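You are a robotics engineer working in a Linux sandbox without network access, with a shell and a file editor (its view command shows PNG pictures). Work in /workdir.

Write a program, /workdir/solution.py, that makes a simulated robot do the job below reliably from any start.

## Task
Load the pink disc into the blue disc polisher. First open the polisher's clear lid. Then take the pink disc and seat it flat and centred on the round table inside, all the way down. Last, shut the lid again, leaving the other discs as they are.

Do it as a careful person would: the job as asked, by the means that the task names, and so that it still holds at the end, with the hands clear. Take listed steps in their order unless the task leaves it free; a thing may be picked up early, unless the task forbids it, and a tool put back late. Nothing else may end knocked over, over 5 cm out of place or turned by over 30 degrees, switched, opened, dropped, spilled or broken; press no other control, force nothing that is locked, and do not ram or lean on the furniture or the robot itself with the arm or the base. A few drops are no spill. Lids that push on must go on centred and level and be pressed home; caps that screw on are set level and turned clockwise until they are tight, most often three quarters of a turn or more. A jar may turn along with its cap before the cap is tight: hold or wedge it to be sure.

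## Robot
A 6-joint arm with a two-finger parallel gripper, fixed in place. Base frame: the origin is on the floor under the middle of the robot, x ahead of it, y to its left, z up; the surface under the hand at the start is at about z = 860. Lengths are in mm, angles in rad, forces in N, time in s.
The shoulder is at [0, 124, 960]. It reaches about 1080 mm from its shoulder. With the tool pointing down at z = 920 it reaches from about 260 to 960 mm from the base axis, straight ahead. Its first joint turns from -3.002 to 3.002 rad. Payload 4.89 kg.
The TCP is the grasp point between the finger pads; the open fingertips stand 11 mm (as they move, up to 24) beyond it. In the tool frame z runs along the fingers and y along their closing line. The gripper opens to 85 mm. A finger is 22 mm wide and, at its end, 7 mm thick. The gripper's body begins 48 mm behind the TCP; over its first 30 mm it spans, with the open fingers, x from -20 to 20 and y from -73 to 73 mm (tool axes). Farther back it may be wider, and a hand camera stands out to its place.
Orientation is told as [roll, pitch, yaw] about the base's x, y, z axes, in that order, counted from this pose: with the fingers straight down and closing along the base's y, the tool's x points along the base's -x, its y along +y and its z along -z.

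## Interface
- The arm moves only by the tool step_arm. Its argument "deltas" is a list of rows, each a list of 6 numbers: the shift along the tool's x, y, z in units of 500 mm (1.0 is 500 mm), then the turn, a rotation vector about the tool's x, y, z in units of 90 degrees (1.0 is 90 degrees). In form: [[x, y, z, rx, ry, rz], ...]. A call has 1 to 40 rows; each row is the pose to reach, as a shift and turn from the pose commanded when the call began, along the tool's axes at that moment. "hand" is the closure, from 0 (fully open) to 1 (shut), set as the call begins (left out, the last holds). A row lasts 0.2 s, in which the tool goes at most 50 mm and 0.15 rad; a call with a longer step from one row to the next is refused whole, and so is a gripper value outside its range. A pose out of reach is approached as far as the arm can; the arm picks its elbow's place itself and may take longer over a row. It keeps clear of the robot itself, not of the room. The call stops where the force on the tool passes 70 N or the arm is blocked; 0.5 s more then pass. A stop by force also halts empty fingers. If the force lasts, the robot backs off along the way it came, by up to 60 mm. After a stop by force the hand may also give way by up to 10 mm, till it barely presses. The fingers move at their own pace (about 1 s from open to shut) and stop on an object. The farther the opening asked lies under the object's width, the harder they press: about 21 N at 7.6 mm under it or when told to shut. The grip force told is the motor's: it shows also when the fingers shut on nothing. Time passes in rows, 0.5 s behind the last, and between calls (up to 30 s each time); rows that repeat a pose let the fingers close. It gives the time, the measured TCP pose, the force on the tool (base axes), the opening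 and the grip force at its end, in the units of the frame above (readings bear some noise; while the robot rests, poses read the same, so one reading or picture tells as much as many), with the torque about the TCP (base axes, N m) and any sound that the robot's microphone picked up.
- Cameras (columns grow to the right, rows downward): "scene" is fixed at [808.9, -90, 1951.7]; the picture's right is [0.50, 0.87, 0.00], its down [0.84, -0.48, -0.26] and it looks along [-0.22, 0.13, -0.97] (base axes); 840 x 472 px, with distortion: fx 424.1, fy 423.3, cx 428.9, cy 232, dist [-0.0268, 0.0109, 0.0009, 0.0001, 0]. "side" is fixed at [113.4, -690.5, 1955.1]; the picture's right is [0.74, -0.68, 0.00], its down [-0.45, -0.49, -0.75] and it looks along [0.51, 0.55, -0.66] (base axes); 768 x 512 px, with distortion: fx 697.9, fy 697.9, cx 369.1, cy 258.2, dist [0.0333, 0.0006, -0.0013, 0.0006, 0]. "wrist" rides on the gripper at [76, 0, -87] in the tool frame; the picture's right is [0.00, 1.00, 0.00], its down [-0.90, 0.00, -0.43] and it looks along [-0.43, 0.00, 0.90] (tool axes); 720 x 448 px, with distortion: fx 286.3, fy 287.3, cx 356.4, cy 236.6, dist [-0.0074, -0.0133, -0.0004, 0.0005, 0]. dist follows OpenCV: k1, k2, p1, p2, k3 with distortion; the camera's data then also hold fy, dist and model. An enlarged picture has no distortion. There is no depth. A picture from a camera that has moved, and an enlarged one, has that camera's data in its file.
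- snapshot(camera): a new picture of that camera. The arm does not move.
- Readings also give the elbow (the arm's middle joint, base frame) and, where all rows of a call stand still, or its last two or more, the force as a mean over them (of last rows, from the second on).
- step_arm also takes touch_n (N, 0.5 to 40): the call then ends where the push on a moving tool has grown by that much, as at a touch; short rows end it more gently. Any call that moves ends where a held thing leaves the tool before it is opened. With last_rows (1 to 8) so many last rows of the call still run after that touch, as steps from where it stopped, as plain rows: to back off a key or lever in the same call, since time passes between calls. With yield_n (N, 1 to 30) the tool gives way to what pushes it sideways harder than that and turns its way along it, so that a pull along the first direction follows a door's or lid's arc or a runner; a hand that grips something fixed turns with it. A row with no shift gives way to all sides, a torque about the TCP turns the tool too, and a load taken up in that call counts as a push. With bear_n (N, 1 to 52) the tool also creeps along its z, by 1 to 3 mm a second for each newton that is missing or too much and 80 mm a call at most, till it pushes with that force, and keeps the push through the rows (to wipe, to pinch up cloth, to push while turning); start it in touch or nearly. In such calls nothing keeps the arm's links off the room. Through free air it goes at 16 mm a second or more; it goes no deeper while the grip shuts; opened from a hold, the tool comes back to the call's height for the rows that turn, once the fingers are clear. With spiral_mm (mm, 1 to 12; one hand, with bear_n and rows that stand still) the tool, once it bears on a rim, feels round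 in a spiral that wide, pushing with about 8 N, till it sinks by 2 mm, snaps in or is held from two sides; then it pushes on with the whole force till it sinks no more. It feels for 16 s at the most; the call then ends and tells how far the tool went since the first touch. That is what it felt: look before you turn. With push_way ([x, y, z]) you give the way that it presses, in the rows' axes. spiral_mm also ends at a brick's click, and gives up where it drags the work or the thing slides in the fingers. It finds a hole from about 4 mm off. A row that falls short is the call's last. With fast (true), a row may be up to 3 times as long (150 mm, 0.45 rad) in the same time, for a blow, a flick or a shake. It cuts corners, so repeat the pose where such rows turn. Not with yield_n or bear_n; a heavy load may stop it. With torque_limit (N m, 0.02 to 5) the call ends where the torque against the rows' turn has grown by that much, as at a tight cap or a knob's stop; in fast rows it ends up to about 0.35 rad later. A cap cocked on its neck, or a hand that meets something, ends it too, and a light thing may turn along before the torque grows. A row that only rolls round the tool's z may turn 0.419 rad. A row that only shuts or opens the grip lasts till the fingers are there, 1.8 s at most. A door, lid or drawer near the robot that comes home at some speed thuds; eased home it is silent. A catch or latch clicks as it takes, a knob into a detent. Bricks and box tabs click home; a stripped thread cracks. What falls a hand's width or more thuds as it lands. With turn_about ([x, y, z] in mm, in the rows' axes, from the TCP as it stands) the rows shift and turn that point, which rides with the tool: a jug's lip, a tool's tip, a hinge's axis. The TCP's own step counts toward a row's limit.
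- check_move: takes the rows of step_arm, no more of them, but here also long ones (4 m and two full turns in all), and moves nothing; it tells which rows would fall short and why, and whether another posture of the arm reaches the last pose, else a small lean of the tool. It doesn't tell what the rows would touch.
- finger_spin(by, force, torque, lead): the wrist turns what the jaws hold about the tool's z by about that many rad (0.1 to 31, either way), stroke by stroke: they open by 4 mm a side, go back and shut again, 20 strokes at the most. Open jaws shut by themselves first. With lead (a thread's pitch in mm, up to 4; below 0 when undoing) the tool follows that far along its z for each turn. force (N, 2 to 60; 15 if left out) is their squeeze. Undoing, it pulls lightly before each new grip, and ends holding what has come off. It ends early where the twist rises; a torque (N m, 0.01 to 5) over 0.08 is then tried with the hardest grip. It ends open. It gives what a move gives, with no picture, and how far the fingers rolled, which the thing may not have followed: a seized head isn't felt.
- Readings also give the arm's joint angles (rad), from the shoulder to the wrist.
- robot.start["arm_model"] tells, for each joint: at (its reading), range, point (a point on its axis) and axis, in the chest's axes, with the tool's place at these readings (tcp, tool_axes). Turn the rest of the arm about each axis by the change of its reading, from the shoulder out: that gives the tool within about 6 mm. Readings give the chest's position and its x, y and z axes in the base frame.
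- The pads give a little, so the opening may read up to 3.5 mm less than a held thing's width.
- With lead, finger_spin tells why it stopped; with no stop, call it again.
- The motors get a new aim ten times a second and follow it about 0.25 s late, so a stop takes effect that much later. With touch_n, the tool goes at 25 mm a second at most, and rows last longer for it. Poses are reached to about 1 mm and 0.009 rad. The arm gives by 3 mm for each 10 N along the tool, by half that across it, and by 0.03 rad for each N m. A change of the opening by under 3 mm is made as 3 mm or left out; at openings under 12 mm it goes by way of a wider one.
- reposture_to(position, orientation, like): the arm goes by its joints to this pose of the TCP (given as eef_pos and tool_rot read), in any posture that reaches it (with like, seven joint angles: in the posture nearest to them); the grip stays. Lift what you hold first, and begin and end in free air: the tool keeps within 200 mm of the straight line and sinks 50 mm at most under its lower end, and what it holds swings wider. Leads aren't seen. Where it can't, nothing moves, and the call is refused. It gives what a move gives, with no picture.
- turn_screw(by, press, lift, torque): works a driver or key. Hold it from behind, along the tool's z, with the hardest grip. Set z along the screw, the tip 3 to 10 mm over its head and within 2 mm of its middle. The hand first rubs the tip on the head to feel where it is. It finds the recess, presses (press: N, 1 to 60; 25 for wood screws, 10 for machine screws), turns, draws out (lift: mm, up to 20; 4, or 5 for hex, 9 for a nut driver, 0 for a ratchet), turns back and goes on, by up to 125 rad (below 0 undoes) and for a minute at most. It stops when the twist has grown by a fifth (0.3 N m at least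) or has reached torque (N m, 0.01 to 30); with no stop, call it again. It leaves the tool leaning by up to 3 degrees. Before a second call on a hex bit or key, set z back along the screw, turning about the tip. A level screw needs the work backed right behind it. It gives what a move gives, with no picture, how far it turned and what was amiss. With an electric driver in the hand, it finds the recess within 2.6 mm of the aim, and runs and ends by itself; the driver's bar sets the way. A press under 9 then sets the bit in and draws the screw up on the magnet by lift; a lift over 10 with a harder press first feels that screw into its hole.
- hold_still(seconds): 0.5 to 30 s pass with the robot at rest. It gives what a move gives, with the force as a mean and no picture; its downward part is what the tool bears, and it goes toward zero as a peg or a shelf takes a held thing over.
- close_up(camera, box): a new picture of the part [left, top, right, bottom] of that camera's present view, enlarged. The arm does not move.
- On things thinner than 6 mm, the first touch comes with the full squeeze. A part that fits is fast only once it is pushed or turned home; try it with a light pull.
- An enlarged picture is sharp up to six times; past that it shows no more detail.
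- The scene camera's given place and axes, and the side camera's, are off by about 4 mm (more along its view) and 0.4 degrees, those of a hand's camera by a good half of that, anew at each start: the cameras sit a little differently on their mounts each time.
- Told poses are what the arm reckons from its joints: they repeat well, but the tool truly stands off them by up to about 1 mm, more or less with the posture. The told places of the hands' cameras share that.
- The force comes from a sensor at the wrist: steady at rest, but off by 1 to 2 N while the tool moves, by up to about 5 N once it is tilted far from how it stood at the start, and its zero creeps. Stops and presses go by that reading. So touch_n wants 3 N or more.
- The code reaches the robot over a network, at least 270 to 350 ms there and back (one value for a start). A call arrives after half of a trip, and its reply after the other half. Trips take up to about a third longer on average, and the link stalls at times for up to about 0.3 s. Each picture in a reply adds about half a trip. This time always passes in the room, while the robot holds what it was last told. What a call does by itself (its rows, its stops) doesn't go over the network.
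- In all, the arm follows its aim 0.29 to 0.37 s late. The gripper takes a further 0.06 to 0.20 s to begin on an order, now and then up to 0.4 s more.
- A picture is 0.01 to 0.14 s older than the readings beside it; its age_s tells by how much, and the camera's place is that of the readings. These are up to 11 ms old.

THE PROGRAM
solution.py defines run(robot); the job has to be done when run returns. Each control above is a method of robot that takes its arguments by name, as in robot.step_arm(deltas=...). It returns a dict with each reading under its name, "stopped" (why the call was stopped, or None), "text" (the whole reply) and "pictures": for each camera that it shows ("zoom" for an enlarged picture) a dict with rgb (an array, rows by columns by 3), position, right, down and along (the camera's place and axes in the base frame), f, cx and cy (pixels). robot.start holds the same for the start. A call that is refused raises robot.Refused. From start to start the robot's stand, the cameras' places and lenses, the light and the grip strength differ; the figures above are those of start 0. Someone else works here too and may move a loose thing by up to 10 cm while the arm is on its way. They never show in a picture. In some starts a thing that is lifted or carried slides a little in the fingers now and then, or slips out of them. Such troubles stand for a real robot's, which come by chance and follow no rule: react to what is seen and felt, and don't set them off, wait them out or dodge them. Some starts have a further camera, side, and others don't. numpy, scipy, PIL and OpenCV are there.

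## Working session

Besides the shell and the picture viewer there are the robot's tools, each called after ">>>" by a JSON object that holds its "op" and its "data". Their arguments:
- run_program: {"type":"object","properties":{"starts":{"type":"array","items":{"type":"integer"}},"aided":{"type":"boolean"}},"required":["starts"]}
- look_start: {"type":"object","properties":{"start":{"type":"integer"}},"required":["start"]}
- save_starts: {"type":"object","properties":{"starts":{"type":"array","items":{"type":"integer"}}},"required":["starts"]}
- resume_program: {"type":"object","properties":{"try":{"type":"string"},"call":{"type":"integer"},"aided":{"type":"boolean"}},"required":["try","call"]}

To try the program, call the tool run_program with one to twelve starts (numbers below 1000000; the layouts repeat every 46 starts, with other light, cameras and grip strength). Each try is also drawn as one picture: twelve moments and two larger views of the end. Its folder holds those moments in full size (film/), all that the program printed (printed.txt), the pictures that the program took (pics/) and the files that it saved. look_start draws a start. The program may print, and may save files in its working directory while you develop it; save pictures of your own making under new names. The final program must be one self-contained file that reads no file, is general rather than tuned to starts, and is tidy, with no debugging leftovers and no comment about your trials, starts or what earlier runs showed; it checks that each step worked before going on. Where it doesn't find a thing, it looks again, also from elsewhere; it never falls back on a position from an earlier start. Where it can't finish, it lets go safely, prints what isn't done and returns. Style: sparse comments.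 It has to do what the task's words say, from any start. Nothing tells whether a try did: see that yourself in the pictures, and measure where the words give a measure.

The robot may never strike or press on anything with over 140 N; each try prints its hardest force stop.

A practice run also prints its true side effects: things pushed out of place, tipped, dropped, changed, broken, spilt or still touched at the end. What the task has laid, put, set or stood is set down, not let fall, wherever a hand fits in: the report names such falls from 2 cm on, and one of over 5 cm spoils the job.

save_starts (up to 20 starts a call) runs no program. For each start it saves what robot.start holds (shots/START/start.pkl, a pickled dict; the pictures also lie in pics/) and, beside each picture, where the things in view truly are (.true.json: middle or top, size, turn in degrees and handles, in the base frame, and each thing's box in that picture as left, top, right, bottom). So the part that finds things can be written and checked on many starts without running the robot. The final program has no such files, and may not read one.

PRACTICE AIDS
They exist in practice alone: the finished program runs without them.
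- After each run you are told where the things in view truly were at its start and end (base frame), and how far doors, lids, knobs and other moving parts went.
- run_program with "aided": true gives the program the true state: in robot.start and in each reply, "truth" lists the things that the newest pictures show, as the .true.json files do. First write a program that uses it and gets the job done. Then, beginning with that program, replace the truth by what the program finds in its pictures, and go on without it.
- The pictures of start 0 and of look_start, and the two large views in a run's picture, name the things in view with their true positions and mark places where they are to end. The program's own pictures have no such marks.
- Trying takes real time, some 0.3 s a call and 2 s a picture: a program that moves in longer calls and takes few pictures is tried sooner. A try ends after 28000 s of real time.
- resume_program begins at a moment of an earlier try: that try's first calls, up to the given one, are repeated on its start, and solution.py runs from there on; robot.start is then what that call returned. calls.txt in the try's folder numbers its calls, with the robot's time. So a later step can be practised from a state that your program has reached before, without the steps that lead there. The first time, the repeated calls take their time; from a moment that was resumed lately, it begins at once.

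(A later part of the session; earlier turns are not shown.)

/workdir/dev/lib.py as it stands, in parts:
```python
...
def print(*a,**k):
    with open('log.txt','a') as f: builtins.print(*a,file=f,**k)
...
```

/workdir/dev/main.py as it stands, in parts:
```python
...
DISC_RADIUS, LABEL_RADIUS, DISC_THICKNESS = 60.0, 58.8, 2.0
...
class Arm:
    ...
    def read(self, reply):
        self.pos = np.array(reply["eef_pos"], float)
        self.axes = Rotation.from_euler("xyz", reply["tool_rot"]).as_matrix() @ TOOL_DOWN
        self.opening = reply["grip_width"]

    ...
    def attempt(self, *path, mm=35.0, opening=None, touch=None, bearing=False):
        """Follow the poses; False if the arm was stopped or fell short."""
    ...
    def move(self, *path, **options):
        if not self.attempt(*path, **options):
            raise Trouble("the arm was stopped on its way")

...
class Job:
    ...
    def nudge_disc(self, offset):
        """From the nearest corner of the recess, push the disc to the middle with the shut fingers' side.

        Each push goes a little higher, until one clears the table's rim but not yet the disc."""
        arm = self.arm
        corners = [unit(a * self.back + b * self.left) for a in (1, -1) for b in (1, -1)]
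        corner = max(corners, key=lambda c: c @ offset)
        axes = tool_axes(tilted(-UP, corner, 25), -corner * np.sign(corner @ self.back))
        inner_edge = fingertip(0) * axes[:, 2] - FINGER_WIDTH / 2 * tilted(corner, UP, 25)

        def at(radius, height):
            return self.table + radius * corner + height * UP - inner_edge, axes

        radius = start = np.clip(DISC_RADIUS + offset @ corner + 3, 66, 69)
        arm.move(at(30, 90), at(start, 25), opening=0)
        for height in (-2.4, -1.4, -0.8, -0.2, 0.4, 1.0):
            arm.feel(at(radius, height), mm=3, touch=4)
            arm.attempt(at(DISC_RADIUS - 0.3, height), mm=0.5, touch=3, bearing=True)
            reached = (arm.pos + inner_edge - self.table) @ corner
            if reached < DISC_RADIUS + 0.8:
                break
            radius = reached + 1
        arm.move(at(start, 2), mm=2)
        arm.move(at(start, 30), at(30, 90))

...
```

>>> {"op": "run_program", "data": {"starts": [1,2,3,4,5,6,11,37], "aided": true}}

```text
start 1: the program ran to its end; ended at 179 s after 83 calls; force stops 0; side effects: none; picture: runs/057_start1/film.png
truly, at the start (base frame, mm): disc polisher lid middle [782.0, 189.0, 940.0], turned to -0.0 degrees (shut 0.0, open 100.0); disc middle [868.0, -122.0, 926.0], turned -45.0 degrees; disc polisher well top [785.0, 191.0, 917.0], turned -45.0 degrees; disc copier verify key middle [542.0, 287.0, 1037.0], slid to -0.0 (shut 0.0, open 3.0); disc copier copy key middle [485.0, 344.0, 1037.0], slid to -0.0 (shut 0.0, open 3.0); disc copier upper tray middle [552.0, 354.0, 968.0], slid to 0.0 (shut 0.0, open 150.0)
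truly, at the end (base frame, mm): disc polisher lid middle [782.0, 189.0, 940.0], turned to -0.0 degrees (shut 0.0, open 100.0); disc middle [786.0, 192.0, 918.0], turned -178.0 degrees; disc polisher well top [785.0, 191.0, 917.0], turned -45.0 degrees; disc polisher repair key middle [673.0, 150.0, 939.0], slid to -0.0 (shut 0.0, open 3.0); disc polisher clean key middle [744.0, 79.0, 939.0], slid to -0.0 (shut 0.0, open 3.0); disc copier verify key middle [542.0, 287.0, 1037.0], slid to -0.0 (shut 0.0, open 3.0); disc polisher middle [771.0, 177.0, 897.0], turned -45.0 degrees; disc polisher table middle [785.0, 191.0, 914.0], turned to 0.5 degrees (shut 0.0, open 360.0); disc copier copy key middle [485.0, 344.0, 1037.0], slid to -0.0 (shut 0.0, open 3.0); disc copier upper tray middle [552.0, 354.0, 968.0], slid to 0.0 (shut 0.0, open 150.0); disc middle [836.0, -154.0, 926.0], turned -45.0 degrees; disc middle [804.0, -186.0, 926.0], turned -45.0 degrees; disc copier middle [601.0, 403.0, 980.0], turned -45.0 degrees; disc copier lower tray middle [552.0, 354.0, 898.0], slid to 0.0 (shut 0.0, open 150.0); disc middle [900.0, -90.0, 926.0], turned -45.0 degrees; disc middle [931.0, -58.0, 926.0], turned -45.0 degrees
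truly, parts that move: disc polisher lid turns from 0 (shut) to 100 (open) degrees: -0 at the start, -0 to 97.8 on the way, -0 at the end; disc copier verify key slides from 0 (shut) to 3 (open) mm: -0 at the start, -0 to -0 on the way, -0 at the end; disc copier copy key slides from 0 (shut) to 3 (open) mm: -0 at the start, -0 to -0 on the way, -0 at the end; disc copier upper tray slides from 0 (shut) to 150 (open) mm: 0 at the start, 0 to 0 on the way, 0 at the end; disc polisher repair key slides from 0 (shut) to 3 (open) mm: -0 at the start, -0 to -0 on the way, -0 at the end; disc polisher clean key slides from 0 (shut) to 3 (open) mm: -0 at the start, -0 to -0 on the way, -0 at the end; disc copier lower tray slides from 0 (shut) to 150 (open) mm: 0 at the start, 0 to 0 on the way, 0 at the end; disc polisher table turns from 0 (shut) to 360 (open) degrees: -0 at the start, -0.5 to 0.8 on the way, 0.5 at the end

start 2: the program ran to its end; ended at 195 s after 99 calls; force stops 0; side effects: none; picture: runs/057_start2/film.png
truly, at the start (base frame, mm): disc polisher lid middle [782.0, 118.0, 940.0], turned to -0.0 degrees (shut 0.0, open 100.0); disc middle [868.0, -193.0, 926.0], turned -45.0 degrees; disc polisher well top [785.0, 120.0, 917.0], turned -45.0 degrees; slide scanner scan key middle [306.0, 450.0, 974.0], slid to -0.0 (shut 0.0, open 3.0); disc copier copy key middle [485.0, 273.0, 1037.0], slid to -0.0 (shut 0.0, open 3.0); reel recorder take-up reel middle [186.0, 643.0, 1130.0], turned to 0.0 degrees (shut 0.0, open 360.0); slide scanner middle [346.0, 460.0, 915.0], turned -45.0 degrees; disc copier verify key middle [542.0, 216.0, 1037.0], slid to -0.0 (shut 0.0, open 3.0); slide scanner film switch middle [309.0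, 383.0, 894.0], turned to -0.0 degrees (shut 0.0, open 40.0); photo slide middle [211.0, 395.0, 891.0], turned -45.0 degrees; photo slide middle [188.0, 372.0, 891.0], turned -45.0 degrees; disc copier upper tray middle [552.0, 283.0, 968.0], slid to 0.0 (shut 0.0, open 150.0); photo slide middle [165.0, 349.0, 891.0], turned -45.0 degrees; photo slide middle [143.0, 327.0, 891.0], turned -45.0 degrees; disc copier middle [601.0, 332.0, 980.0], turned -45.0 degrees; slide holder middle [177.0, 361.0, 870.0], turned -45.0 degrees
truly, at the end (base frame, mm): disc polisher lid middle [782.0, 118.0, 940.0], turned to -0.0 degrees (shut 0.0, open 100.0); disc middle [784.0, 119.0, 918.0], turned -177.0 degrees; disc polisher well top [785.0, 120.0, 917.0], turned -45.0 degrees; disc polisher repair key middle [673.0, 79.0, 939.0], slid to -0.0 (shut 0.0, open 3.0); disc polisher clean key middle [744.0, 8.0, 939.0], slid to -0.0 (shut 0.0, open 3.0); disc copier verify key middle [542.0, 216.0, 1037.0], slid to -0.0 (shut 0.0, open 3.0); disc polisher middle [771.0, 106.0, 897.0], turned -45.0 degrees; disc polisher table middle [785.0, 120.0, 914.0], turned to -0.1 degrees (shut 0.0, open 360.0); disc copier copy key middle [485.0, 273.0, 1037.0], slid to -0.0 (shut 0.0, open 3.0); disc copier upper tray middle [552.0, 283.0, 968.0], slid to 0.0 (shut 0.0, open 150.0); disc middle [836.0, -225.0, 926.0], turned -45.0 degrees; disc middle [804.0, -256.0, 926.0], turned -45.0 degrees; disc copier middle [601.0, 332.0, 980.0], turned -45.0 degrees; disc copier lower tray middle [552.0, 283.0, 898.0], slid to 0.0 (shut 0.0, open 150.0); disc middle [900.0, -161.0, 926.0], turned -45.0 degrees; disc middle [931.0, -129.0, 926.0], turned -45.0 degrees
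truly, parts that move: disc polisher lid turns from 0 (shut) to 100 (open) degrees: -0 at the start, -0 to 97 on the way, -0 at the end; slide scanner scan key slides from 0 (shut) to 3 (open) mm: -0 at the start, -0 to -0 on the way, -0 at the end; disc copier copy key slides from 0 (shut) to 3 (open) mm: -0 at the start, -0 to -0 on the way, -0 at the end; reel recorder take-up reel turns from 0 (shut) to 360 (open) degrees: 0 at the start, 0 to 0 on the way, 0 at the end; disc copier verify key slides from 0 (shut) to 3 (open) mm: -0 at the start, -0 to -0 on the way, -0 at the end; slide scanner film switch turns from 0 (shut) to 40 (open) degrees: -0 at the start, -0 to -0 on the way, -0 at the end; disc copier upper tray slides from 0 (shut) to 150 (open) mm: 0 at the start, 0 to 0 on the way, 0 at the end; disc polisher repair key slides from 0 (shut) to 3 (open) mm: -0 at the start, -0 to -0 on the way, -0 at the end

start 3: the program ran to its end; ended at 191 s after 93 calls; force stops 0; side effects: none; picture: runs/057_start3/film.png
truly, at the start (base frame, mm): disc polisher lid middle [712.0, 118.0, 940.0], turned to -0.0 degrees (shut 0.0, open 100.0); disc middle [797.0, -193.0, 926.0], turned -45.0 degrees; disc polisher well top [714.0, 120.0, 917.0], turned -45.0 degrees; disc copier verify key middle [471.0, 216.0, 1037.0], slid to -0.0 (shut 0.0, open 3.0); disc copier copy key middle [414.0, 273.0, 1037.0], slid to -0.0 (shut 0.0, open 3.0); disc polisher repair key middle [602.0, 79.0, 939.0], slid to -0.0 (shut 0.0, open 3.0)
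truly, at the end (base frame, mm): disc polisher lid middle [712.0, 118.0, 940.0], turned to -0.0 degrees (shut 0.0, open 100.0); disc middle [715.0, 120.0, 918.0], turned 179.0 degrees; disc polisher well top [714.0, 120.0, 917.0], turned -45.0 degrees; disc polisher repair key middle [602.0, 79.0, 939.0], slid to -0.0 (shut 0.0, open 3.0); disc polisher clean key middle [673.0, 9.0, 939.0], slid to -0.0 (shut 0.0, open 3.0); disc copier verify key middle [471.0, 216.0, 1037.0], slid to -0.0 (shut 0.0, open 3.0); disc polisher middle [700.0, 106.0, 897.0], turned -45.0 degrees; disc polisher table middle [714.0, 120.0, 914.0], turned to -1.2 degrees (shut 0.0, open 360.0); disc copier copy key middle [414.0, 273.0, 1037.0], slid to -0.0 (shut 0.0, open 3.0); disc copier upper tray middle [481.0, 283.0, 968.0], slid to 0.0 (shut 0.0, open 150.0); disc middle [765.0, -225.0, 926.0], turned -45.0 degrees; disc middle [733.0, -256.0, 926.0], turned -45.0 degrees; disc copier middle [530.0, 332.0, 980.0], turned -45.0 degrees; disc copier lower tray middle [481.0, 283.0, 898.0], slid to 0.0 (shut 0.0, open 150.0); disc middle [829.0, -161.0, 926.0], turned -45.0 degrees; disc middle [861.0, -129.0, 926.0], turned -45.0 degrees
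truly, parts that move: disc polisher lid turns from 0 (shut) to 100 (open) degrees: -0 at the start, -0 to 97 on the way, -0 at the end; disc copier verify key slides from 0 (shut) to 3 (open) mm: -0 at the start, -0 to -0 on the way, -0 at the end; disc copier copy key slides from 0 (shut) to 3 (open) mm: -0 at the start, -0 to -0 on the way, -0 at the end; disc polisher repair key slides from 0 (shut) to 3 (open) mm: -0 at the start, -0 to -0 on the way, -0 at the end; disc polisher clean key slides from 0 (shut) to 3 (open) mm: -0 at the start, -0 to -0 on the way, -0 at the end; disc copier upper tray slides from 0 (shut) to 150 (open) mm: 0 at the start, 0 to 0 on the way, 0 at the end; disc copier lower tray slides from 0 (shut) to 150 (open) mm: 0 at the start, 0 to 0 on the way, 0 at the end; disc polisher table turns from 0 (shut) to 360 (open) degrees: -0 at the start, -1.3 to -0 on the way, -1.2 at the end

start 4: the program ran to its end; ended at 154 s after 88 calls; force stops 0; side effects: disc was dropped, not set down; picture: runs/057_start4/film.png
truly, at the start (base frame, mm): disc polisher lid middle [747.0, 153.0, 940.0], turned to -0.0 degrees (shut 0.0, open 100.0); disc middle [832.0, -157.0, 926.0], turned -45.0 degrees; disc polisher well top [750.0, 156.0, 917.0], turned -45.0 degrees; disc copier verify key middle [506.0, 252.0, 1037.0], slid to -0.0 (shut 0.0, open 3.0); disc copier copy key middle [450.0, 308.0, 1037.0], slid to -0.0 (shut 0.0, open 3.0); disc polisher repair key middle [638.0, 115.0, 939.0], slid to -0.0 (shut 0.0, open 3.0)
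truly, at the end (base frame, mm): disc polisher lid middle [813.0, 220.0, 1019.0], turned to 96.3 degrees (shut 0.0, open 100.0); disc middle [722.0, 190.0, 931.0], turned -129.0 degrees; disc polisher well top [749.0, 156.0, 917.0], turned -45.0 degrees; disc copier verify key middle [506.0, 252.0, 1037.0], slid to -0.0 (shut 0.0, open 3.0); disc copier copy key middle [450.0, 308.0, 1037.0], slid to -0.0 (shut 0.0, open 3.0); disc polisher repair key middle [638.0, 115.0, 939.0], slid to -0.0 (shut 0.0, open 3.0); disc copier upper tray middle [516.0, 318.0, 968.0], slid to 0.0 (shut 0.0, open 150.0); disc polisher clean key middle [709.0, 44.0, 939.0], slid to -0.0 (shut 0.0, open 3.0); disc copier lower tray middle [516.0, 318.0, 898.0], slid to 0.0 (shut 0.0, open 150.0); disc copier middle [566.0, 368.0, 980.0], turned -45.0 degrees; disc polisher middle [735.0, 142.0, 897.0], turned -45.0 degrees; disc polisher table middle [749.0, 156.0, 914.0], turned to -0.0 degrees (shut 0.0, open 360.0)
truly, parts that move: disc polisher lid turns from 0 (shut) to 100 (open) degrees: -0 at the start, -0 to 96.6 on the way, 96.3 at the end; disc copier verify key slides from 0 (shut) to 3 (open) mm: -0 at the start, -0 to -0 on the way, -0 at the end; disc copier copy key slides from 0 (shut) to 3 (open) mm: -0 at the start, -0 to -0 on the way, -0 at the end; disc polisher repair key slides from 0 (shut) to 3 (open) mm: -0 at the start, -0 to -0 on the way, -0 at the end; disc polisher clean key slides from 0 (shut) to 3 (open) mm: -0 at the start, -0 to -0 on the way, -0 at the end; disc copier upper tray slides from 0 (shut) to 150 (open) mm: 0 at the start, 0 to 0 on the way, 0 at the end; disc copier lower tray slides from 0 (shut) to 150 (open) mm: 0 at the start, 0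 to 0 on the way, 0 at the end; disc polisher table turns from 0 (shut) to 360 (open) degrees: 0 at the start, 0 to 0 on the way, -0 at the end
Not done: seat the pink disc, shut the lid (the pink disc was not found).

start 5: the program ran to its end; ended at 231 s after 111 calls; force stops 0; side effects: none; picture: runs/057_start5/film.png
truly, at the start (base frame, mm): disc polisher lid middle [747.0, 82.0, 940.0], turned to -0.0 degrees (shut 0.0, open 100.0); disc middle [833.0, -228.0, 926.0], turned -45.0 degrees; disc polisher well top [750.0, 85.0, 917.0], turned -45.0 degrees; disc polisher repair key middle [638.0, 44.0, 939.0], slid to -0.0 (shut 0.0, open 3.0); disc polisher clean key middle [709.0, -27.0, 939.0], slid to -0.0 (shut 0.0, open 3.0); disc copier verify key middle [506.0, 181.0, 1037.0], slid to -0.0 (shut 0.0, open 3.0); disc copier copy key middle [450.0, 238.0, 1037.0], slid to -0.0 (shut 0.0, open 3.0); disc middle [769.0, -292.0, 926.0], turned -45.0 degrees; disc polisher middle [736.0, 71.0, 897.0], turned -45.0 degrees; disc middle [801.0, -260.0, 926.0], turned -45.0 degrees; disc copier upper tray middle [516.0, 248.0, 968.0], slid to 0.0 (shut 0.0, open 150.0); disc middle [864.0, -196.0, 926.0], turned -45.0 degrees
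truly, at the end (base frame, mm): disc polisher lid middle [747.0, 82.0, 940.0], turned to -0.0 degrees (shut 0.0, open 100.0); disc middle [750.0, 86.0, 918.0], turned -170.0 degrees; disc polisher well top [750.0, 85.0, 917.0], turned -45.0 degrees; disc polisher repair key middle [638.0, 44.0, 939.0], slid to -0.0 (shut 0.0, open 3.0); disc polisher clean key middle [709.0, -27.0, 939.0], slid to -0.0 (shut 0.0, open 3.0); disc copier verify key middle [506.0, 181.0, 1037.0], slid to -0.0 (shut 0.0, open 3.0); disc polisher middle [736.0, 71.0, 897.0], turned -45.0 degrees; disc polisher table middle [750.0, 85.0, 914.0], turned to 1.1 degrees (shut 0.0, open 360.0); disc copier copy key middle [450.0, 238.0, 1037.0], slid to -0.0 (shut 0.0, open 3.0); disc copier upper tray middle [516.0, 248.0, 968.0], slid to 0.0 (shut 0.0, open 150.0); disc middle [801.0, -260.0, 926.0], turned -45.0 degrees; disc middle [769.0, -291.0, 926.0], turned -45.0 degrees; disc copier middle [566.0, 297.0, 980.0], turned -45.0 degrees; disc middle [865.0, -196.0, 926.0], turned -45.0 degrees; disc copier lower tray middle [516.0, 248.0, 898.0], slid to 0.0 (shut 0.0, open 150.0); disc middle [896.0, -164.0, 926.0], turned -45.0 degrees
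truly, parts that move: disc polisher lid turns from 0 (shut) to 100 (open) degrees: -0 at the start, -0 to 97.7 on the way, -0 at the end; disc polisher repair key slides from 0 (shut) to 3 (open) mm: -0 at the start, -0 to -0 on the way, -0 at the end; disc polisher clean key slides from 0 (shut) to 3 (open) mm: -0 at the start, -0 to -0 on the way, -0 at the end; disc copier verify key slides from 0 (shut) to 3 (open) mm: -0 at the start, -0 to -0 on the way, -0 at the end; disc copier copy key slides from 0 (shut) to 3 (open) mm: -0 at the start, -0 to -0 on the way, -0 at the end; disc copier upper tray slides from 0 (shut) to 150 (open) mm: 0 at the start, 0 to 0 on the way, 0 at the end; disc copier lower tray slides from 0 (shut) to 150 (open) mm: 0 at the start, 0 to 0 on the way, 0 at the end; disc polisher table turns from 0 (shut) to 360 (open) degrees: -0 at the start, -0 to 1.6 on the way, 1.1 at the end

start 6: the program ran to its end; ended at 219 s after 109 calls; force stops 0; side effects: none; picture: runs/057_start6/film.png
truly, at the start (base frame, mm): disc polisher lid middle [782.0, 188.0, 940.0], turned to -0.0 degrees (shut 0.0, open 100.0); disc middle [868.0, -122.0, 926.0], turned -45.0 degrees; disc polisher well top [785.0, 191.0, 917.0], turned -45.0 degrees
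truly, at the end (base frame, mm): disc polisher lid middle [782.0, 188.0, 940.0], turned to -0.0 degrees (shut 0.0, open 100.0); disc middle [785.0, 192.0, 918.0], turned 180.0 degrees; disc polisher well top [785.0, 191.0, 917.0], turned -45.0 degrees; disc polisher repair key middle [673.0, 150.0, 939.0], slid to -0.0 (shut 0.0, open 3.0); disc polisher clean key middle [744.0, 79.0, 939.0], slid to -0.0 (shut 0.0, open 3.0); disc copier verify key middle [542.0, 287.0, 1037.0], slid to -0.0 (shut 0.0, open 3.0); disc polisher middle [771.0, 177.0, 897.0], turned -45.0 degrees; disc polisher table middle [785.0, 191.0, 914.0], turned to -0.8 degrees (shut 0.0, open 360.0); disc copier copy key middle [485.0, 344.0, 1037.0], slid to -0.0 (shut 0.0, open 3.0); disc copier upper tray middle [552.0, 354.0, 968.0], slid to 0.0 (shut 0.0, open 150.0); disc middle [836.0, -154.0, 926.0], turned -45.0 degrees; disc middle [804.0, -186.0, 926.0], turned -45.0 degrees; disc middle [900.0, -90.0, 926.0], turned -45.0 degrees; disc copier middle [601.0, 403.0, 980.0], turned -45.0 degrees; disc copier lower tray middle [552.0, 354.0, 898.0], slid to 0.0 (shut 0.0, open 150.0); disc middle [931.0, -59.0, 926.0], turned -45.0 degrees
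truly, parts that move: disc polisher lid turns from 0 (shut) to 100 (open) degrees: -0 at the start, -0 to 97.7 on the way, -0 at the end; disc polisher repair key slides from 0 (shut) to 3 (open) mm: -0 at the start, -0 to -0 on the way, -0 at the end; disc polisher clean key slides from 0 (shut) to 3 (open) mm: -0 at the start, -0 to -0 on the way, -0 at the end; disc copier verify key slides from 0 (shut) to 3 (open) mm: -0 at the start, -0 to -0 on the way, -0 at the end; disc copier upper tray slides from 0 (shut) to 150 (open) mm: 0 at the start, 0 to 0 on the way, 0 at the end; disc copier copy key slides from 0 (shut) to 3 (open) mm: -0 at the start, -0 to -0 on the way, -0 at the end; disc copier lower tray slides from 0 (shut) to 150 (open) mm: 0 at the start, 0 to 0 on the way, 0 at the end; disc polisher table turns from 0 (shut) to 360 (open) degrees: -0 at the start, -1.2 to -0 on the way, -0.8 at the end

start 11: the program ran to its end; ended at 174 s after 81 calls; force stops 0; side effects: none; picture: runs/057_start11/film.png
truly, at the start (base frame, mm): disc polisher lid middle [782.0, 189.0, 940.0], turned to -0.0 degrees (shut 0.0, open 100.0); disc middle [868.0, -122.0, 926.0], turned -45.0 degrees; disc polisher well top [785.0, 191.0, 917.0], turned -45.0 degrees
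truly, at the end (base frame, mm): disc polisher lid middle [782.0, 189.0, 940.0], turned to -0.0 degrees (shut 0.0, open 100.0); disc middle [785.0, 191.0, 918.0], turned -180.0 degrees; disc polisher well top [785.0, 191.0, 917.0], turned -45.0 degrees; disc polisher repair key middle [673.0, 150.0, 939.0], slid to -0.0 (shut 0.0, open 3.0); disc polisher clean key middle [744.0, 79.0, 939.0], slid to -0.0 (shut 0.0, open 3.0); disc copier verify key middle [542.0, 287.0, 1037.0], slid to -0.0 (shut 0.0, open 3.0); disc polisher middle [771.0, 177.0, 897.0], turned -45.0 degrees; disc polisher table middle [785.0, 191.0, 914.0], turned to 1.0 degrees (shut 0.0, open 360.0); disc copier copy key middle [485.0, 344.0, 1037.0], slid to -0.0 (shut 0.0, open 3.0); disc copier upper tray middle [552.0, 354.0, 968.0], slid to 0.0 (shut 0.0, open 150.0); disc middle [835.0, -155.0, 926.0], turned -45.0 degrees; disc middle [804.0, -186.0, 926.0], turned -45.0 degrees; disc middle [899.0, -91.0, 926.0], turned -45.0 degrees; disc copier middle [601.0, 403.0, 980.0], turned -45.0 degrees; disc copier lower tray middle [552.0, 354.0, 898.0], slid to 0.0 (shut 0.0, open 150.0); disc middle [931.0, -59.0, 926.0], turned -45.0 degrees
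truly, parts that move: disc polisher lid turns from 0 (shut) to 100 (open) degrees: -0 at the start, -0 to 96.9 on the way, -0 at the end; disc polisher repair key slides from 0 (shut) to 3 (open) mm: -0 at the start, -0 to -0 on the way, -0 at the end; disc copier verify key slides from 0 (shut) to 3 (open) mm: -0 at the start, -0 to -0 on the way, -0 at the end; disc polisher clean key slides from 0 (shut) to 3 (open) mm: -0 at the start, -0 to -0 on the way, -0 at the end; disc copier upper tray slides from 0 (shut) to 150 (open) mm: 0 at the start, 0 to 0 on the way, 0 at the end; disc copier copy key slides from 0 (shut) to 3 (open) mm: -0 at the start, -0 to -0 on the way, -0 at the end; disc copier lower tray slides from 0 (shut) to 150 (open) mm: 0 at the start, 0 to 0 on the way, 0 at the end; disc polisher table turns from 0 (shut) to 360 (open) degrees: -0 at the start, -0.5 to 1 on the way, 1 at the end

start 37: the program ran to its end; ended at 174 s after 81 calls; force stops 0; side effects: none; picture: runs/057_start37/film.png
truly, at the start (base frame, mm): disc polisher lid middle [712.0, 118.0, 940.0], turned to -0.0 degrees (shut 0.0, open 100.0); disc middle [797.0, -193.0, 926.0], turned -45.0 degrees; disc polisher well top [714.0, 120.0, 917.0], turned -45.0 degrees
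truly, at the end (base frame, mm): disc polisher lid middle [712.0, 118.0, 940.0], turned to -0.0 degrees (shut 0.0, open 100.0); disc middle [714.0, 122.0, 918.0], turned -180.0 degrees; disc polisher well top [714.0, 120.0, 917.0], turned -45.0 degrees; disc polisher repair key middle [603.0, 79.0, 939.0], slid to -0.0 (shut 0.0, open 3.0); disc polisher clean key middle [673.0, 9.0, 939.0], slid to -0.0 (shut 0.0, open 3.0); disc copier verify key middle [471.0, 216.0, 1037.0], slid to -0.0 (shut 0.0, open 3.0); disc polisher middle [700.0, 106.0, 897.0], turned -45.0 degrees; disc polisher table middle [714.0, 120.0, 914.0], turned to -0.5 degrees (shut 0.0, open 360.0); disc copier copy key middle [414.0, 273.0, 1037.0], slid to -0.0 (shut 0.0, open 3.0); disc copier upper tray middle [481.0, 283.0, 968.0], slid to 0.0 (shut 0.0, open 150.0); disc middle [765.0, -225.0, 926.0], turned -45.0 degrees; disc middle [734.0, -256.0, 926.0], turned -45.0 degrees; disc copier middle [530.0, 332.0, 980.0], turned -45.0 degrees; disc copier lower tray middle [481.0, 283.0, 898.0], slid to 0.0 (shut 0.0, open 150.0); disc middle [829.0, -161.0, 926.0], turned -45.0 degrees; disc middle [861.0, -129.0, 926.0], turned -45.0 degrees
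truly, parts that move: disc polisher lid turns from 0 (shut) to 100 (open) degrees: -0 at the start, -0 to 97.7 on the way, -0 at the end; disc polisher repair key slides from 0 (shut) to 3 (open) mm: -0 at the start, -0 to -0 on the way, -0 at the end; disc copier verify key slides from 0 (shut) to 3 (open) mm: -0 at the start, -0 to -0 on the way, -0 at the end; disc polisher clean key slides from 0 (shut) to 3 (open) mm: -0 at the start, -0 to -0 on the way, -0 at the end; disc copier upper tray slides from 0 (shut) to 150 (open) mm: 0 at the start, 0 to 0 on the way, 0 at the end; disc copier copy key slides from 0 (shut) to 3 (open) mm: -0 at the start, -0 to -0 on the way, -0 at the end; disc copier lower tray slides from 0 (shut) to 150 (open) mm: 0 at the start, 0 to 0 on the way, 0 at the end; disc polisher table turns from 0 (shut) to 360 (open) degrees: -0 at the start, -1.1 to -0 on the way, -0.5 at the end
```

```bash
cd /workdir/runs; for s in 1 2 3 5 6 11 37; do echo "== $s: $(grep -E '>> disc_offset|BIAS' 057_start$s/log.txt | sed 's/   >> disc_offset//' | tr '\n' ' ')"; done; sed -n '/grip_disc/,$p' 057_start4/log.txt | cut -c1-190 | head -60
```

```text
== 1: BIAS [-3.2 -0.1  0. ]  [-3.3  0.4  0. ]   [1.1 0.8 0. ]  
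== 2: BIAS [ 2.2 -2.3  0. ]  [ 4.5 -2.5  0. ]   [-1.1 -3.2  0. ]   [-1.3 -1.4  0. ]  
== 3: BIAS [-2.6 -1.9  0. ]  [-3.  -1.9  0. ]   [ 1.1 -2.2  0. ]   [ 1.1 -1.   0. ]  
== 5: BIAS [1.1 3.  0. ]  [1.9 3.1 0. ]   [1.9 0.5 0. ]   [0.5 0.5 0. ]  
== 6: BIAS [-2.6 -1.9  0. ]  [-2.3 -2.1  0. ]   [ 1.8 -2.1  0. ]   [2.  1.2 0. ]   [-0.   1.1  0. ]  
== 11: BIAS [-3.2  0.5  0. ]  [-4.1 -0.6  0. ]   [ 0.1 -0.6  0. ]  
== 37: BIAS [-0.4 -3.2  0. ]  [-0.1 -3.8  0. ]   [0.1 1.1 0. ]  
34 grip_disc 67.1 [ 834.3 -156.1 1041.8] f [ 0.  -0.1  0. ] w 24.3 q6 -2.728  
35 grip_disc 71.3 [ 834.2 -156.   966.6] f [0.3 0.  0.3] w 24.3 q6 -2.726  
36 grip_disc 72.8 [ 834.2 -156.   966.7] f [0.2 0.2 0.1] w 1.5 q6 -2.726  
   >> grip_disc True 
37 draw_disc 74.8 [ 834.2 -155.9 1016.2] f [ 0.3  0.1 -0.3] w 1.5 q6 -2.724  
38 draw_disc 77.0 [ 798.8 -120.7 1125.6] f [ 0.1  0.  -0.4] w 1.5 q6 -2.698  
   >> draw_disc True 
39 look_inside 81.9 [ 753.6  141.5 1133.4] f [ 0.2 -0.2  0.3] w 0.0 q6 -0.098 stopped in row 20: the held thing left the tool; the commanded pose is 
   !! Trouble the arm was stopped on its way
BIAS [-1.3 -2.9  0. ]
40 let_go 83.7 [ 753.7  141.5 1133.4] f [-0.1 -0.1  0.5] w 24.0 q6 -0.098  
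   >> let_go None 
41 look_inside 85.4 [ 750.8  158.1 1133.6] f [ 0.1 -0.3 -0.3] w 32.1 q6 0.038  
42 look_inside truth [([722.0, 190.0, 931.0], 168, -129.0)] [96.3]
43 look_inside 87.0 [ 750.8  158.1 1133.6] f [ 0.  -0.3 -0.2] w 32.1 q6 0.038  
44 look_inside truth [([722.0, 190.0, 931.0], 168, -129.0)] [96.3]
45 look_inside 89.9 [ 751.3  157.7 1134.1] f [ 0.1  0.  -0.1] w 32.1 q6 -0.756  
46 look_inside truth [([722.0, 190.0, 931.0], 168, -129.0)] [96.3]
47 look_inside 94.2 [ 751.4  158.  1134.5] f [0.3 0.3 0. ] w 32.1 q6 0.824  
48 look_inside truth [([722.0, 190.0, 931.0], 168, -129.0)] [96.3]
   >> disc_offset None 
50 search_disc 99.1 [ 694.9 -210.6 1158.4] f [ 0.   0.8 -0.1] w 24.0 q6 -1.37  
51 search_disc truth [([722.0, 190.0, 931.0], 168, -129.0)] [96.3]
53 search_disc 102.7 [ 673.9 -231.1 1079.6] f [-1.   1.8 -1.3] w 24.0 q6 -1.656  
54 search_disc truth [([722.0, 190.0, 931.0], 168, -129.0)] [96.3]
56 search_disc 107.3 [ 518.  -145.4 1159.4] f [ 0.2  0.1 -0.2] w 24.0 q6 -1.461  
57 search_disc truth [([722.0, 190.0, 931.0], 168, -129.0)] [96.3]
59 search_disc 111.2 [ 751.8 -379.3 1160.1] f [-0.1  0.7 -0.2] w 24.0 q6 -1.51  
60 search_disc truth [([722.0, 190.0, 931.0], 168, -129.0)] [96.3]
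62 search_disc 116.5 [ 445.8   65.3 1160.6] f [ 0.1  0.2 -0.2] w 24.0 q6 -1.07  
63 search_disc truth [([722.0, 190.0, 931.0], 168, -129.0)] [96.3]
   !! Trouble the pink disc was not found
64 let_go 118.2 [ 445.9   65.1 1160.6] f [-0.1  0.2 -0.1] w 24.0 q6 -1.072  
   >> let_go None 
65 look_inside 121.2 [ 750.5  157.5 1133.8] f [ 0.2  0.4 -0.4] w 32.1 q6 0.037  
66 look_inside truth [([722.0, 190.0, 931.0], 168, -129.0)] [96.3]
67 look_inside 122.8 [ 751.1  157.7 1134.7] f [-0.2 -0.1  0.2] w 32.1 q6 0.035  
68 look_inside truth [([722.0, 190.0, 931.0], 168, -129.0)] [96.3]
69 look_inside 125.7 [ 751.5  157.3 1134.4] f [ 0.  -0.1 -0.2] w 32.1 q6 -0.75  
70 look_inside truth [([722.0, 190.0, 931.0], 168, -129.0)] [96.3]
71 look_inside 130.0 [ 751.3  158.  1134.1] f [-0.2  0.2  0.2] w 32.1 q6 0.82  
72 look_inside truth [([722.0, 190.0, 931.0], 168, -129.0)] [96.3]
   >> disc_offset None 
74 search_disc 135.1 [ 695.1 -210.2 1159.2] f [ 0.1  0.7 -0.4] w 24.0 q6 -1.37  
75 search_disc truth [([722.0, 190.0, 931.0], 168, -129.0)] [96.3]
77 search_disc 138.7 [ 674.1 -231.1 1079.7] f [-0.6  2.1 -1.5] w 24.0 q6 -1.655  
78 search_disc truth [([722.0, 190.0, 931.0], 168, -129.0)] [96.3]
80 search_disc 143.3 [ 518.5 -146.2 1159.5] f [ 0.5  0.2 -0.1] w 24.0 q6 -1.464  
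81 search_disc truth [([722.0, 190.0, 931.0], 168, -129.0)] [96.3]
83 search_disc 147.3 [ 750.8 -379.  1159.6] f [-0.4  0.7 -0.4] w 24.0 q6 -1.51  
84 search_disc truth [([722.0, 190.0, 931.0], 168, -129.0)] [96.3]
86 search_disc 152.7 [ 445.8   64.5 1159.6] f [ 0.2  0.3 -1. ] w 24.0 q6 -1.068  
87 search_disc truth [([722.0, 190.0, 931.0], 168, -129.0)] [96.3]
   !! Trouble the pink disc was not found
88 let_go 154.3 [ 445.7   64.6 1159.7] f [ 0.1  0.3 -0.4] w 24.0 q6 -1.07  
   >> let_go None 
```

View /workdir/runs/057_start4/film.png

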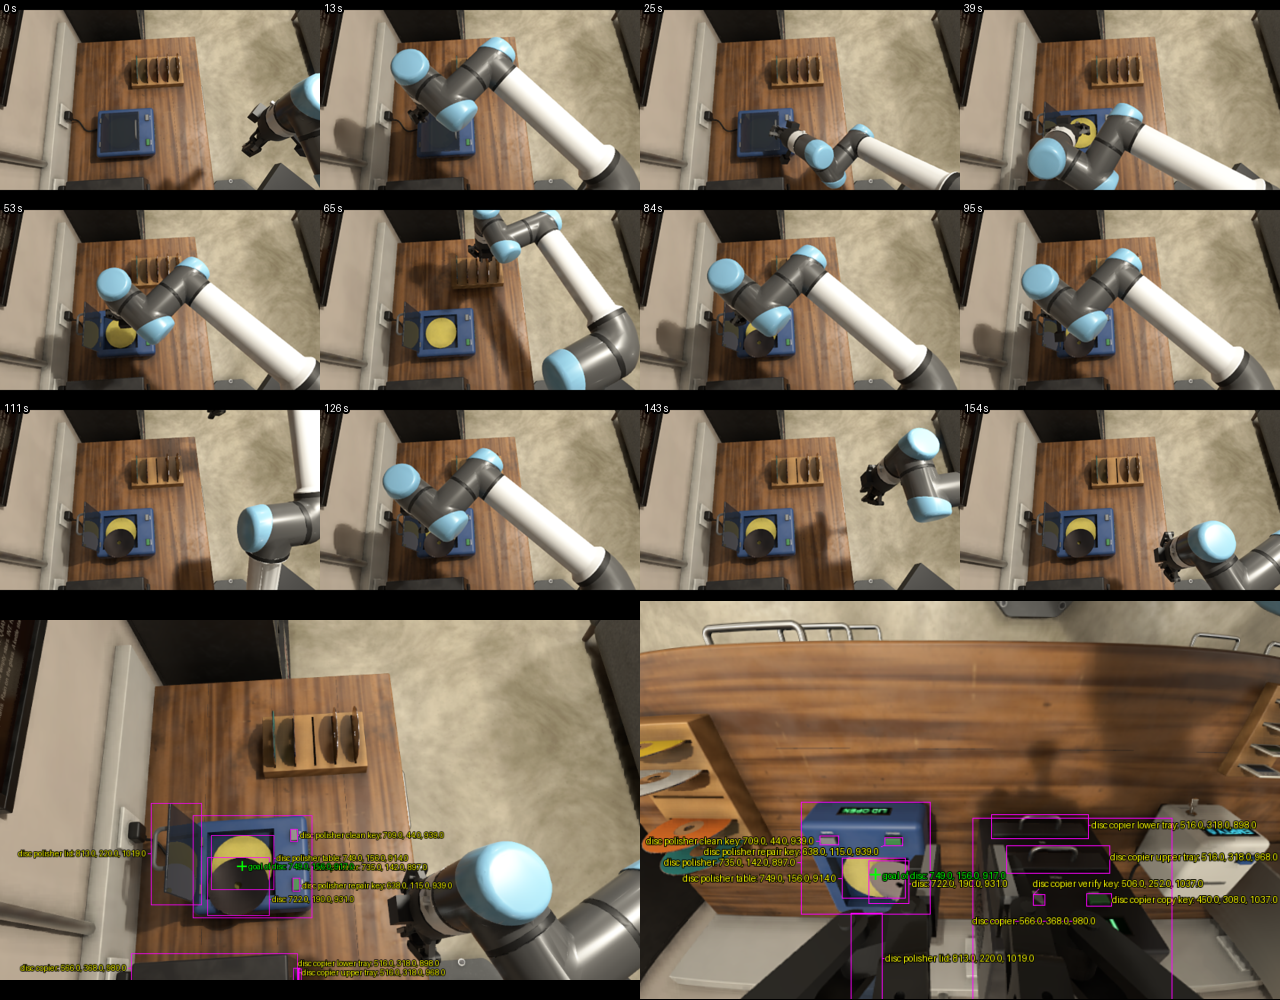

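```bash
cd /workdir/runs; echo "runs with a grip: $(grep -l 'grip_disc True' */log.txt | wc -l)"; grep -H "left the tool" */log.txt | cut -c1-110; echo; grep -l "draw_disc False" */log.txt | tr '\n' ' '
```

```text
runs with a grip: 48
015_start15/log.txt:36 pull_disc 75.4 [ 833.8 -225.  1085.3] f [-0.5  0.7  0.6] w 0.0 q6 -2.798 stopped in row
015_start9/log.txt:35 pull_disc 74.0 [ 835.4 -155.9 1015.7] f [-0.4 -0.5 -0.2] w 0.0 q6 -2.714 stopped in row 
019_start30/log.txt:51 pull_disc 100.5 [ 863.3 -184.6 1015.6] f [ 0.   0.2 -0.3] w 0.0 q6 -2.74 stopped in row
030_start14/log.txt:56 look_inside 104.4 [ 797.6   11.8 1132.5] f [-0.5 -0.5 -0.3] w 0.0 q6 -0.96 stopped in r
037_start3027/log.txt:38 draw_disc 77.8 [ 783.4 -175.8 1096.2] f [-0.3  0.2 -1.8] w 0.0 q6 -2.779 stopped in r
057_start4/log.txt:39 look_inside 81.9 [ 753.6  141.5 1133.4] f [ 0.2 -0.2  0.3] w 0.0 q6 -0.098 stopped in ro
057_start5/log.txt:38 draw_disc 78.7 [ 808.4 -198.4 1113.4] f [-0.1  0.2 -0.8] w 0.0 q6 -2.789 stopped in row 

037_start3027/log.txt 057_start5/log.txt 
```

```bash
cd /workdir/runs; ls -d */ | wc -l; ls | awk -F_ '{print $1}' | uniq -c | awk '{printf "%s:%s ",$2,$1}'; echo; ls 032_start108; echo; for d in 032_start108 032_start109 033_start2012 033_start2013 033_start2014 036_start3027 040_start4041; do [ -d $d ] && echo "$d $(awk '{c=$4; printf "%s",(c=="step_arm")?"m":(c=="snapshot")?"S":(c=="check_move")?"c":"Z"}' $d/calls.txt)"; done; sed -n '/grip_disc/,/lay_disc/p' 057_start5/log.txt | cut -c1-150 | head -40
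```

```text
176
004:1 005:1 006:1 007:1 008:1 009:8 010:1 011:1 012:1 013:1 014:1 015:10 016:12 017:6 018:1 019:6 020:1 021:1 022:6 023:1 024:1 025:1 026:5 027:8 028:4 029:4 030:4 031:1 032:12 033:12 034:1 035:1 036:12 037:2 038:1 039:6 040:12 041:1 042:2 048:8 049:1 050:1 051:1 052:1 053:1 054:1 055:1 056:1 057:8 
calls.txt
film
film.png
pics
printed.txt
solution.py

032_start108 cmmScmmSmmmmmmmmmmSmmmSmcmScmScmSmmmmmmmcmScmScmSmmmmmmSmmmmmmmmmmmSZmmmmmmSZmmmmmmSZmmmmmmSZmmmmmmSZmSmmmmmmmmmm
032_start109 cmmSccmScmmSmmmmmmmmmmSmmmSmcmScmScmSmmmmmmmcmScmScmSmmmmmmSmmmmmmmmmmmSZmmmmmmSZmmmmmmSZmmmmmmSZmmmmmmSZmSmmmmmmmmmm
033_start2012 cmmScmmSmmmmmmmmmmSmmmSmcmScmScmSmmmmmmcmScmScmSmmmmmmSmmmmmmmmmmmSZmSmmmmmmmmmm
033_start2013 cmmSccmScmmSmmmmmmmmmmSmmmSmcmScmScmSmmmmmmcmScmScmSmmmmmmSmmmmmmmmmmmSZmSmmmmmmmmmm
033_start2014 cmmSccmScmmSmmmmmmmmmmSmmmSmcmScmScmSmmmmmmmcmScmScmSmmmmmmSmmmmmmmmmmmSZmSmmmmmmmmmm
036_start3027 cmmScmmSmmmmmmmmmmSmmmSmcmScmScmSmmmmmmcmScmScmSmmmmmmmcmScmSccmSccmSmmmmmmmSmmmmmmmmmmmSZmmmmmmSZmSmmmmmmmmmm
040_start4041 cmmScmmSmmmmmmmmmmSmmmSmcmScmScmSmmmmmmcmScmScmSmmmmmmSmmmmmmmmmmmSZmmmmmmSZmSmmmmmmmmmm
34 grip_disc 68.4 [ 834.4 -225.7 1042. ] f [-0.8  0.1  0. ] w 24.3 q6 -2.798  
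35 grip_disc 72.6 [ 834.5 -225.4  966.8] f [-0.5 -0.1 -0.1] w 24.3 q6 -2.801  
36 grip_disc 74.7 [ 834.5 -225.5  967. ] f [-0.8  0.2  0. ] w 1.5 q6 -2.801  
   >> grip_disc True 
37 draw_disc 76.7 [ 834.2 -225.4 1016.2] f [-0.5 -1.   0.2] w 1.5 q6 -2.806  
38 draw_disc 78.7 [ 808.4 -198.4 1113.4] f [-0.1  0.2 -0.8] w 0.0 q6 -2.789 stopped in row 6: the held thing left the tool; the commanded pose is  
39 draw_disc 80.3 [ 808.5 -198.4 1113.7] f [-0.2 -0.2 -0.9] w 24.0 q6 -2.789  
40 draw_disc 83.0 [ 799.6 -190.2 1126.2] f [-0.1 -0.2 -1.2] w 24.0 q6 -2.777  
   >> draw_disc False 
42 search_disc 87.7 [ 693.7 -282.5 1159.5] f [-1.  -0.6 -1.1] w 24.0 q6 -1.464  
43 search_disc truth [([831.0, -219.0, 925.0], 87, -44.0)] [97.1]
   >> fit_standing (array([ 832.2, -217.2,  925.3]), array([-0.7, -0.7,  0. ]), np.float64(0.8)) 
   >> grasp_lean 0.0 
45 locate_disc 92.4 [ 739.8 -280.3 1074.9] f [-0.9 -0.8  0. ] w 24.0 q6 -2.925  
46 locate_disc truth [([831.0, -219.0, 925.0], 87, -44.0)] [97.1]
   >> fit_standing (array([ 831.7, -218.4,  925.8]), array([-0.7, -0.7,  0.1]), np.float64(0.9)) 
   >> grasp_lean 0.0 
48 locate_disc 95.1 [ 793.1 -228.3 1043.9] f [-0.7 -0.6 -0.8] w 24.0 q6 -2.826  
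49 locate_disc truth [([831.0, -219.0, 925.0], 87, -44.0)] [97.1]
   >> fit_standing (array([ 831.6, -218.4,  925.3]), array([-0.7, -0.7,  0.1]), np.float64(0.925)) 
50 grip_disc 97.1 [ 830.2 -219.6 1041.6] f [-0.7 -0.9 -0.5] w 24.0 q6 -2.805  
51 grip_disc 101.1 [ 830.1 -219.4  967.1] f [-1.2 -1.5 -0.1] w 24.0 q6 -2.805  
52 grip_disc 102.9 [ 830.  -219.4  967.2] f [-1.3 -1.1  0.2] w 1.5 q6 -2.805  
   >> grip_disc True 
53 draw_disc 104.9 [ 831.  -219.7 1017.1] f [ 0.  -0.2 -1.6] w 1.5 q6 -2.805  
54 draw_disc 107.2 [ 795.4 -184.5 1125.5] f [-0.2 -0.3 -0.7] w 1.5 q6 -2.773  
   >> draw_disc True 
55 look_inside 112.2 [ 750.8   85.8 1134.6] f [-0.2 -0.9 -0.4] w 1.5 q6 -0.073  
56 look_inside truth [([751.0, 86.0, 1092.0], 90, -180.0)] [97.1]
   >> fit_lying [750.2  85.9 917. ] 
57 lay_disc 114.4 [ 751.6   98.8 1065. ] f [-0.2 -1.1  0.1] w 1.5 q6 -0.047  
```

```bash
cd /workdir/runs; python - <<'E'
import re,numpy as np
for s in (1,2,3,5,6,11,37):
    L=open(f'057_start{s}/log.txt').read().split('\n')
    tab=None; blocks=[]; cur=[]
    for l in L:
        m=re.search(r'measure_table None \(array\(\[([^\]]*)\]',l)
        if m: tab=np.array([float(x) for x in m.group(1).split(',')])
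        if 'nudge_disc' in l:
            p=np.array([float(x) for x in re.search(r'\[([^\]]*)\]',l).group(1).split()]); cur.append((p,'stopped' in l))
        if '>> disc_offset' in l:
            if cur:
                d=cur[0][0]-tab; c=np.zeros(3); i=abs(d[:2]).argmax(); c[i]=np.sign(d[i])
                print(s,c[:2],' '.join(f"({(p-tab)@c+0.17:.1f},{p[2]-917-26.4:.1f}){'!' if st else ''}" for p,st in cur[1:-2]),l[18:])
            cur=[]
E
```

```text
1 [-1.  0.] (66.4,-1.7) (64.3,-2.0)! (65.2,-1.9) (63.9,-0.9)! (64.9,-1.0) (63.8,-0.6)! (65.0,-0.8) (63.8,-0.6)! (65.0,-0.5) (63.6,-0.7)! (64.7,1.5) (59.9,0.9) [1.1 0.8 0. ] 
2 [1. 0.] (67.5,-2.7) (64.2,-1.8)! (65.4,-2.2) (64.0,-1.5)! (65.0,-1.8) (63.8,-1.1)! (64.7,-0.4) (63.1,0.3)! (64.3,-0.9) (63.4,-0.4)! (64.6,1.7) (59.6,1.3) [-1.1 -3.2  0. ] 
2 [ 0. -1.] (66.0,-2.3) (63.0,-2.1)! (64.1,-2.2) (63.4,-2.1)! (64.2,-0.3) (62.3,-0.2)! (63.1,-1.2) (62.5,-0.8)! (63.4,0.9) (60.4,1.1) [-1.3 -1.4  0. ] 
3 [-1.  0.] (66.0,-1.9) (63.7,-1.7)! (64.5,-1.4) (63.7,-1.8)! (64.6,-0.4) (63.3,-1.0)! (64.2,-0.6) (60.0,0.3) [ 1.1 -2.2  0. ] 
3 [ 0. -1.] (66.2,-2.5) (63.2,-2.0)! (63.9,-2.0) (62.6,-1.0)! (63.7,-1.2) (62.6,-1.1)! (63.6,-0.0) (60.4,0.1) [ 1.1 -1.   0. ] 
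5 [0. 1.] (66.4,-2.8) (63.7,-2.7)! (64.9,-1.4) (63.2,-0.5)! (64.0,-1.7) (63.4,-1.3)! (64.5,-0.7) (62.3,-0.2)! (64.0,0.5) (59.8,1.1) [1.9 0.5 0. ] 
5 [1. 0.] (65.7,-2.5) (63.1,-2.7)! (64.3,-1.5) (62.5,-0.7)! (63.5,-1.7) (62.5,-1.3)! (63.7,-0.0) (59.6,0.4) [0.5 0.5 0. ] 
6 [-1.  0.] (65.8,-2.0) (64.9,-1.7)! (65.9,-1.7) (65.0,-1.6)! (65.8,-1.0) (64.1,-1.1)! (65.3,0.1) (63.2,-0.2)! (64.1,0.1) (60.0,0.4) [ 1.8 -2.1  0. ] 
6 [ 0. -1.] (66.4,-2.9) (64.4,-2.5)! (65.2,-1.5) (63.5,-1.6)! (64.5,-0.5) (63.6,-0.5)! (64.2,-0.7) (63.3,-0.4)! (64.4,0.7) (59.8,0.1) [2.  1.2 0. ] 
6 [1. 0.] (65.8,-2.7) (63.1,-2.0)! (64.3,-2.1) (63.2,-1.9)! (64.3,-0.4) (60.1,-0.0)! [-0.   1.1  0. ] 
11 [-1.  0.] (67.3,-2.6) (64.1,-2.0)! (64.8,-1.9) (63.8,-1.5)! (64.8,-0.5) (63.2,-0.5)! (64.3,-0.5) (63.3,-0.4)! (63.5,-0.2) (60.7,0.4)! [ 0.1 -0.6  0. ] 
37 [ 0. -1.] (66.3,-2.1) (64.2,-1.7)! (65.6,-1.7) (64.0,-1.7)! (64.9,-0.8) (63.5,-0.6)! (64.6,-0.6) (63.5,-0.6)! (64.4,0.1) (60.1,0.2) [0.1 1.1 0. ] 
```

```bash
cd /workdir/dev; python - <<'E'
s=open('main.py').read()
s=s.replace("for height in (-2.4, -1.4, -0.8, -0.2, 0.4, 1.0):","for height in (-2.4, -0.8, -0.2, 0.4, 1.0, 1.6):")
s=s.replace("arm.attempt(at(DISC_RADIUS - 0.3, height), mm=0.5, touch=3, bearing=True)","arm.attempt(at(DISC_RADIUS, height), mm=0.5, touch=3, bearing=True)")
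s=s.replace("if reached < DISC_RADIUS + 0.8:","if reached < DISC_RADIUS + 1.2:")
s=s.replace("arm.move(at(start, 2), mm=2)","arm.move(at(start, 3), mm=2)")
open('main.py','w').write(s)
E
cp main.py main_v8.py; diff main.py main_v7.py; cp main.py ../solution.py; python -m pyflakes ../solution.py; awk 'length>120' ../solution.py
```

```text
9c9
< CAMERA_OUT, FINGER_WIDTH = 76.0, 22.0
---
> CAMERA_OUT = 76.0
29c29
< CENTRED, TOLERATED = 2.0, 4.0
---
> CENTRED, TOLERATED = 2.3, 4.0
733,735c733
<         """From the nearest corner of the recess, push the disc to the middle with the shut fingers' side.
< 
<         Each push goes a little higher, until one clears the table's rim but not yet the disc."""
---
>         """From the nearest corner of the recess, push the disc in until the shut fingers meet the table's rim."""
739,740c737,739
<         axes = tool_axes(tilted(-UP, corner, 25), -corner * np.sign(corner @ self.back))
<         inner_edge = fingertip(0) * axes[:, 2] - FINGER_WIDTH / 2 * tilted(corner, UP, 25)
---
>         side = np.cross(UP, corner)
>         axes = tool_axes(tilted(-UP, corner, 20), -side * np.sign(side @ self.back))
>         inner_edge = fingertip(0) * axes[:, 2] - 7 * tilted(corner, UP, 20)
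745c744
<         radius = start = np.clip(DISC_RADIUS + offset @ corner + 3, 66, 69)
---
>         start = min(DISC_RADIUS + offset @ corner + 4, 69)
747,754c746,748
<         for height in (-2.4, -0.8, -0.2, 0.4, 1.0, 1.6):
<             arm.feel(at(radius, height), mm=3, touch=4)
<             arm.attempt(at(DISC_RADIUS, height), mm=0.5, touch=3, bearing=True)
<             reached = (arm.pos + inner_edge - self.table) @ corner
<             if reached < DISC_RADIUS + 1.2:
<                 break
<             radius = reached + 1
<         arm.move(at(start, 3), mm=2)
---
>         arm.feel(at(start, -2), mm=3, touch=4)
>         arm.attempt(at(DISC_RADIUS, -2), mm=0.7, touch=5)
>         arm.move(at(start, 2), mm=2)
python3.13: No module named pyflakes
```

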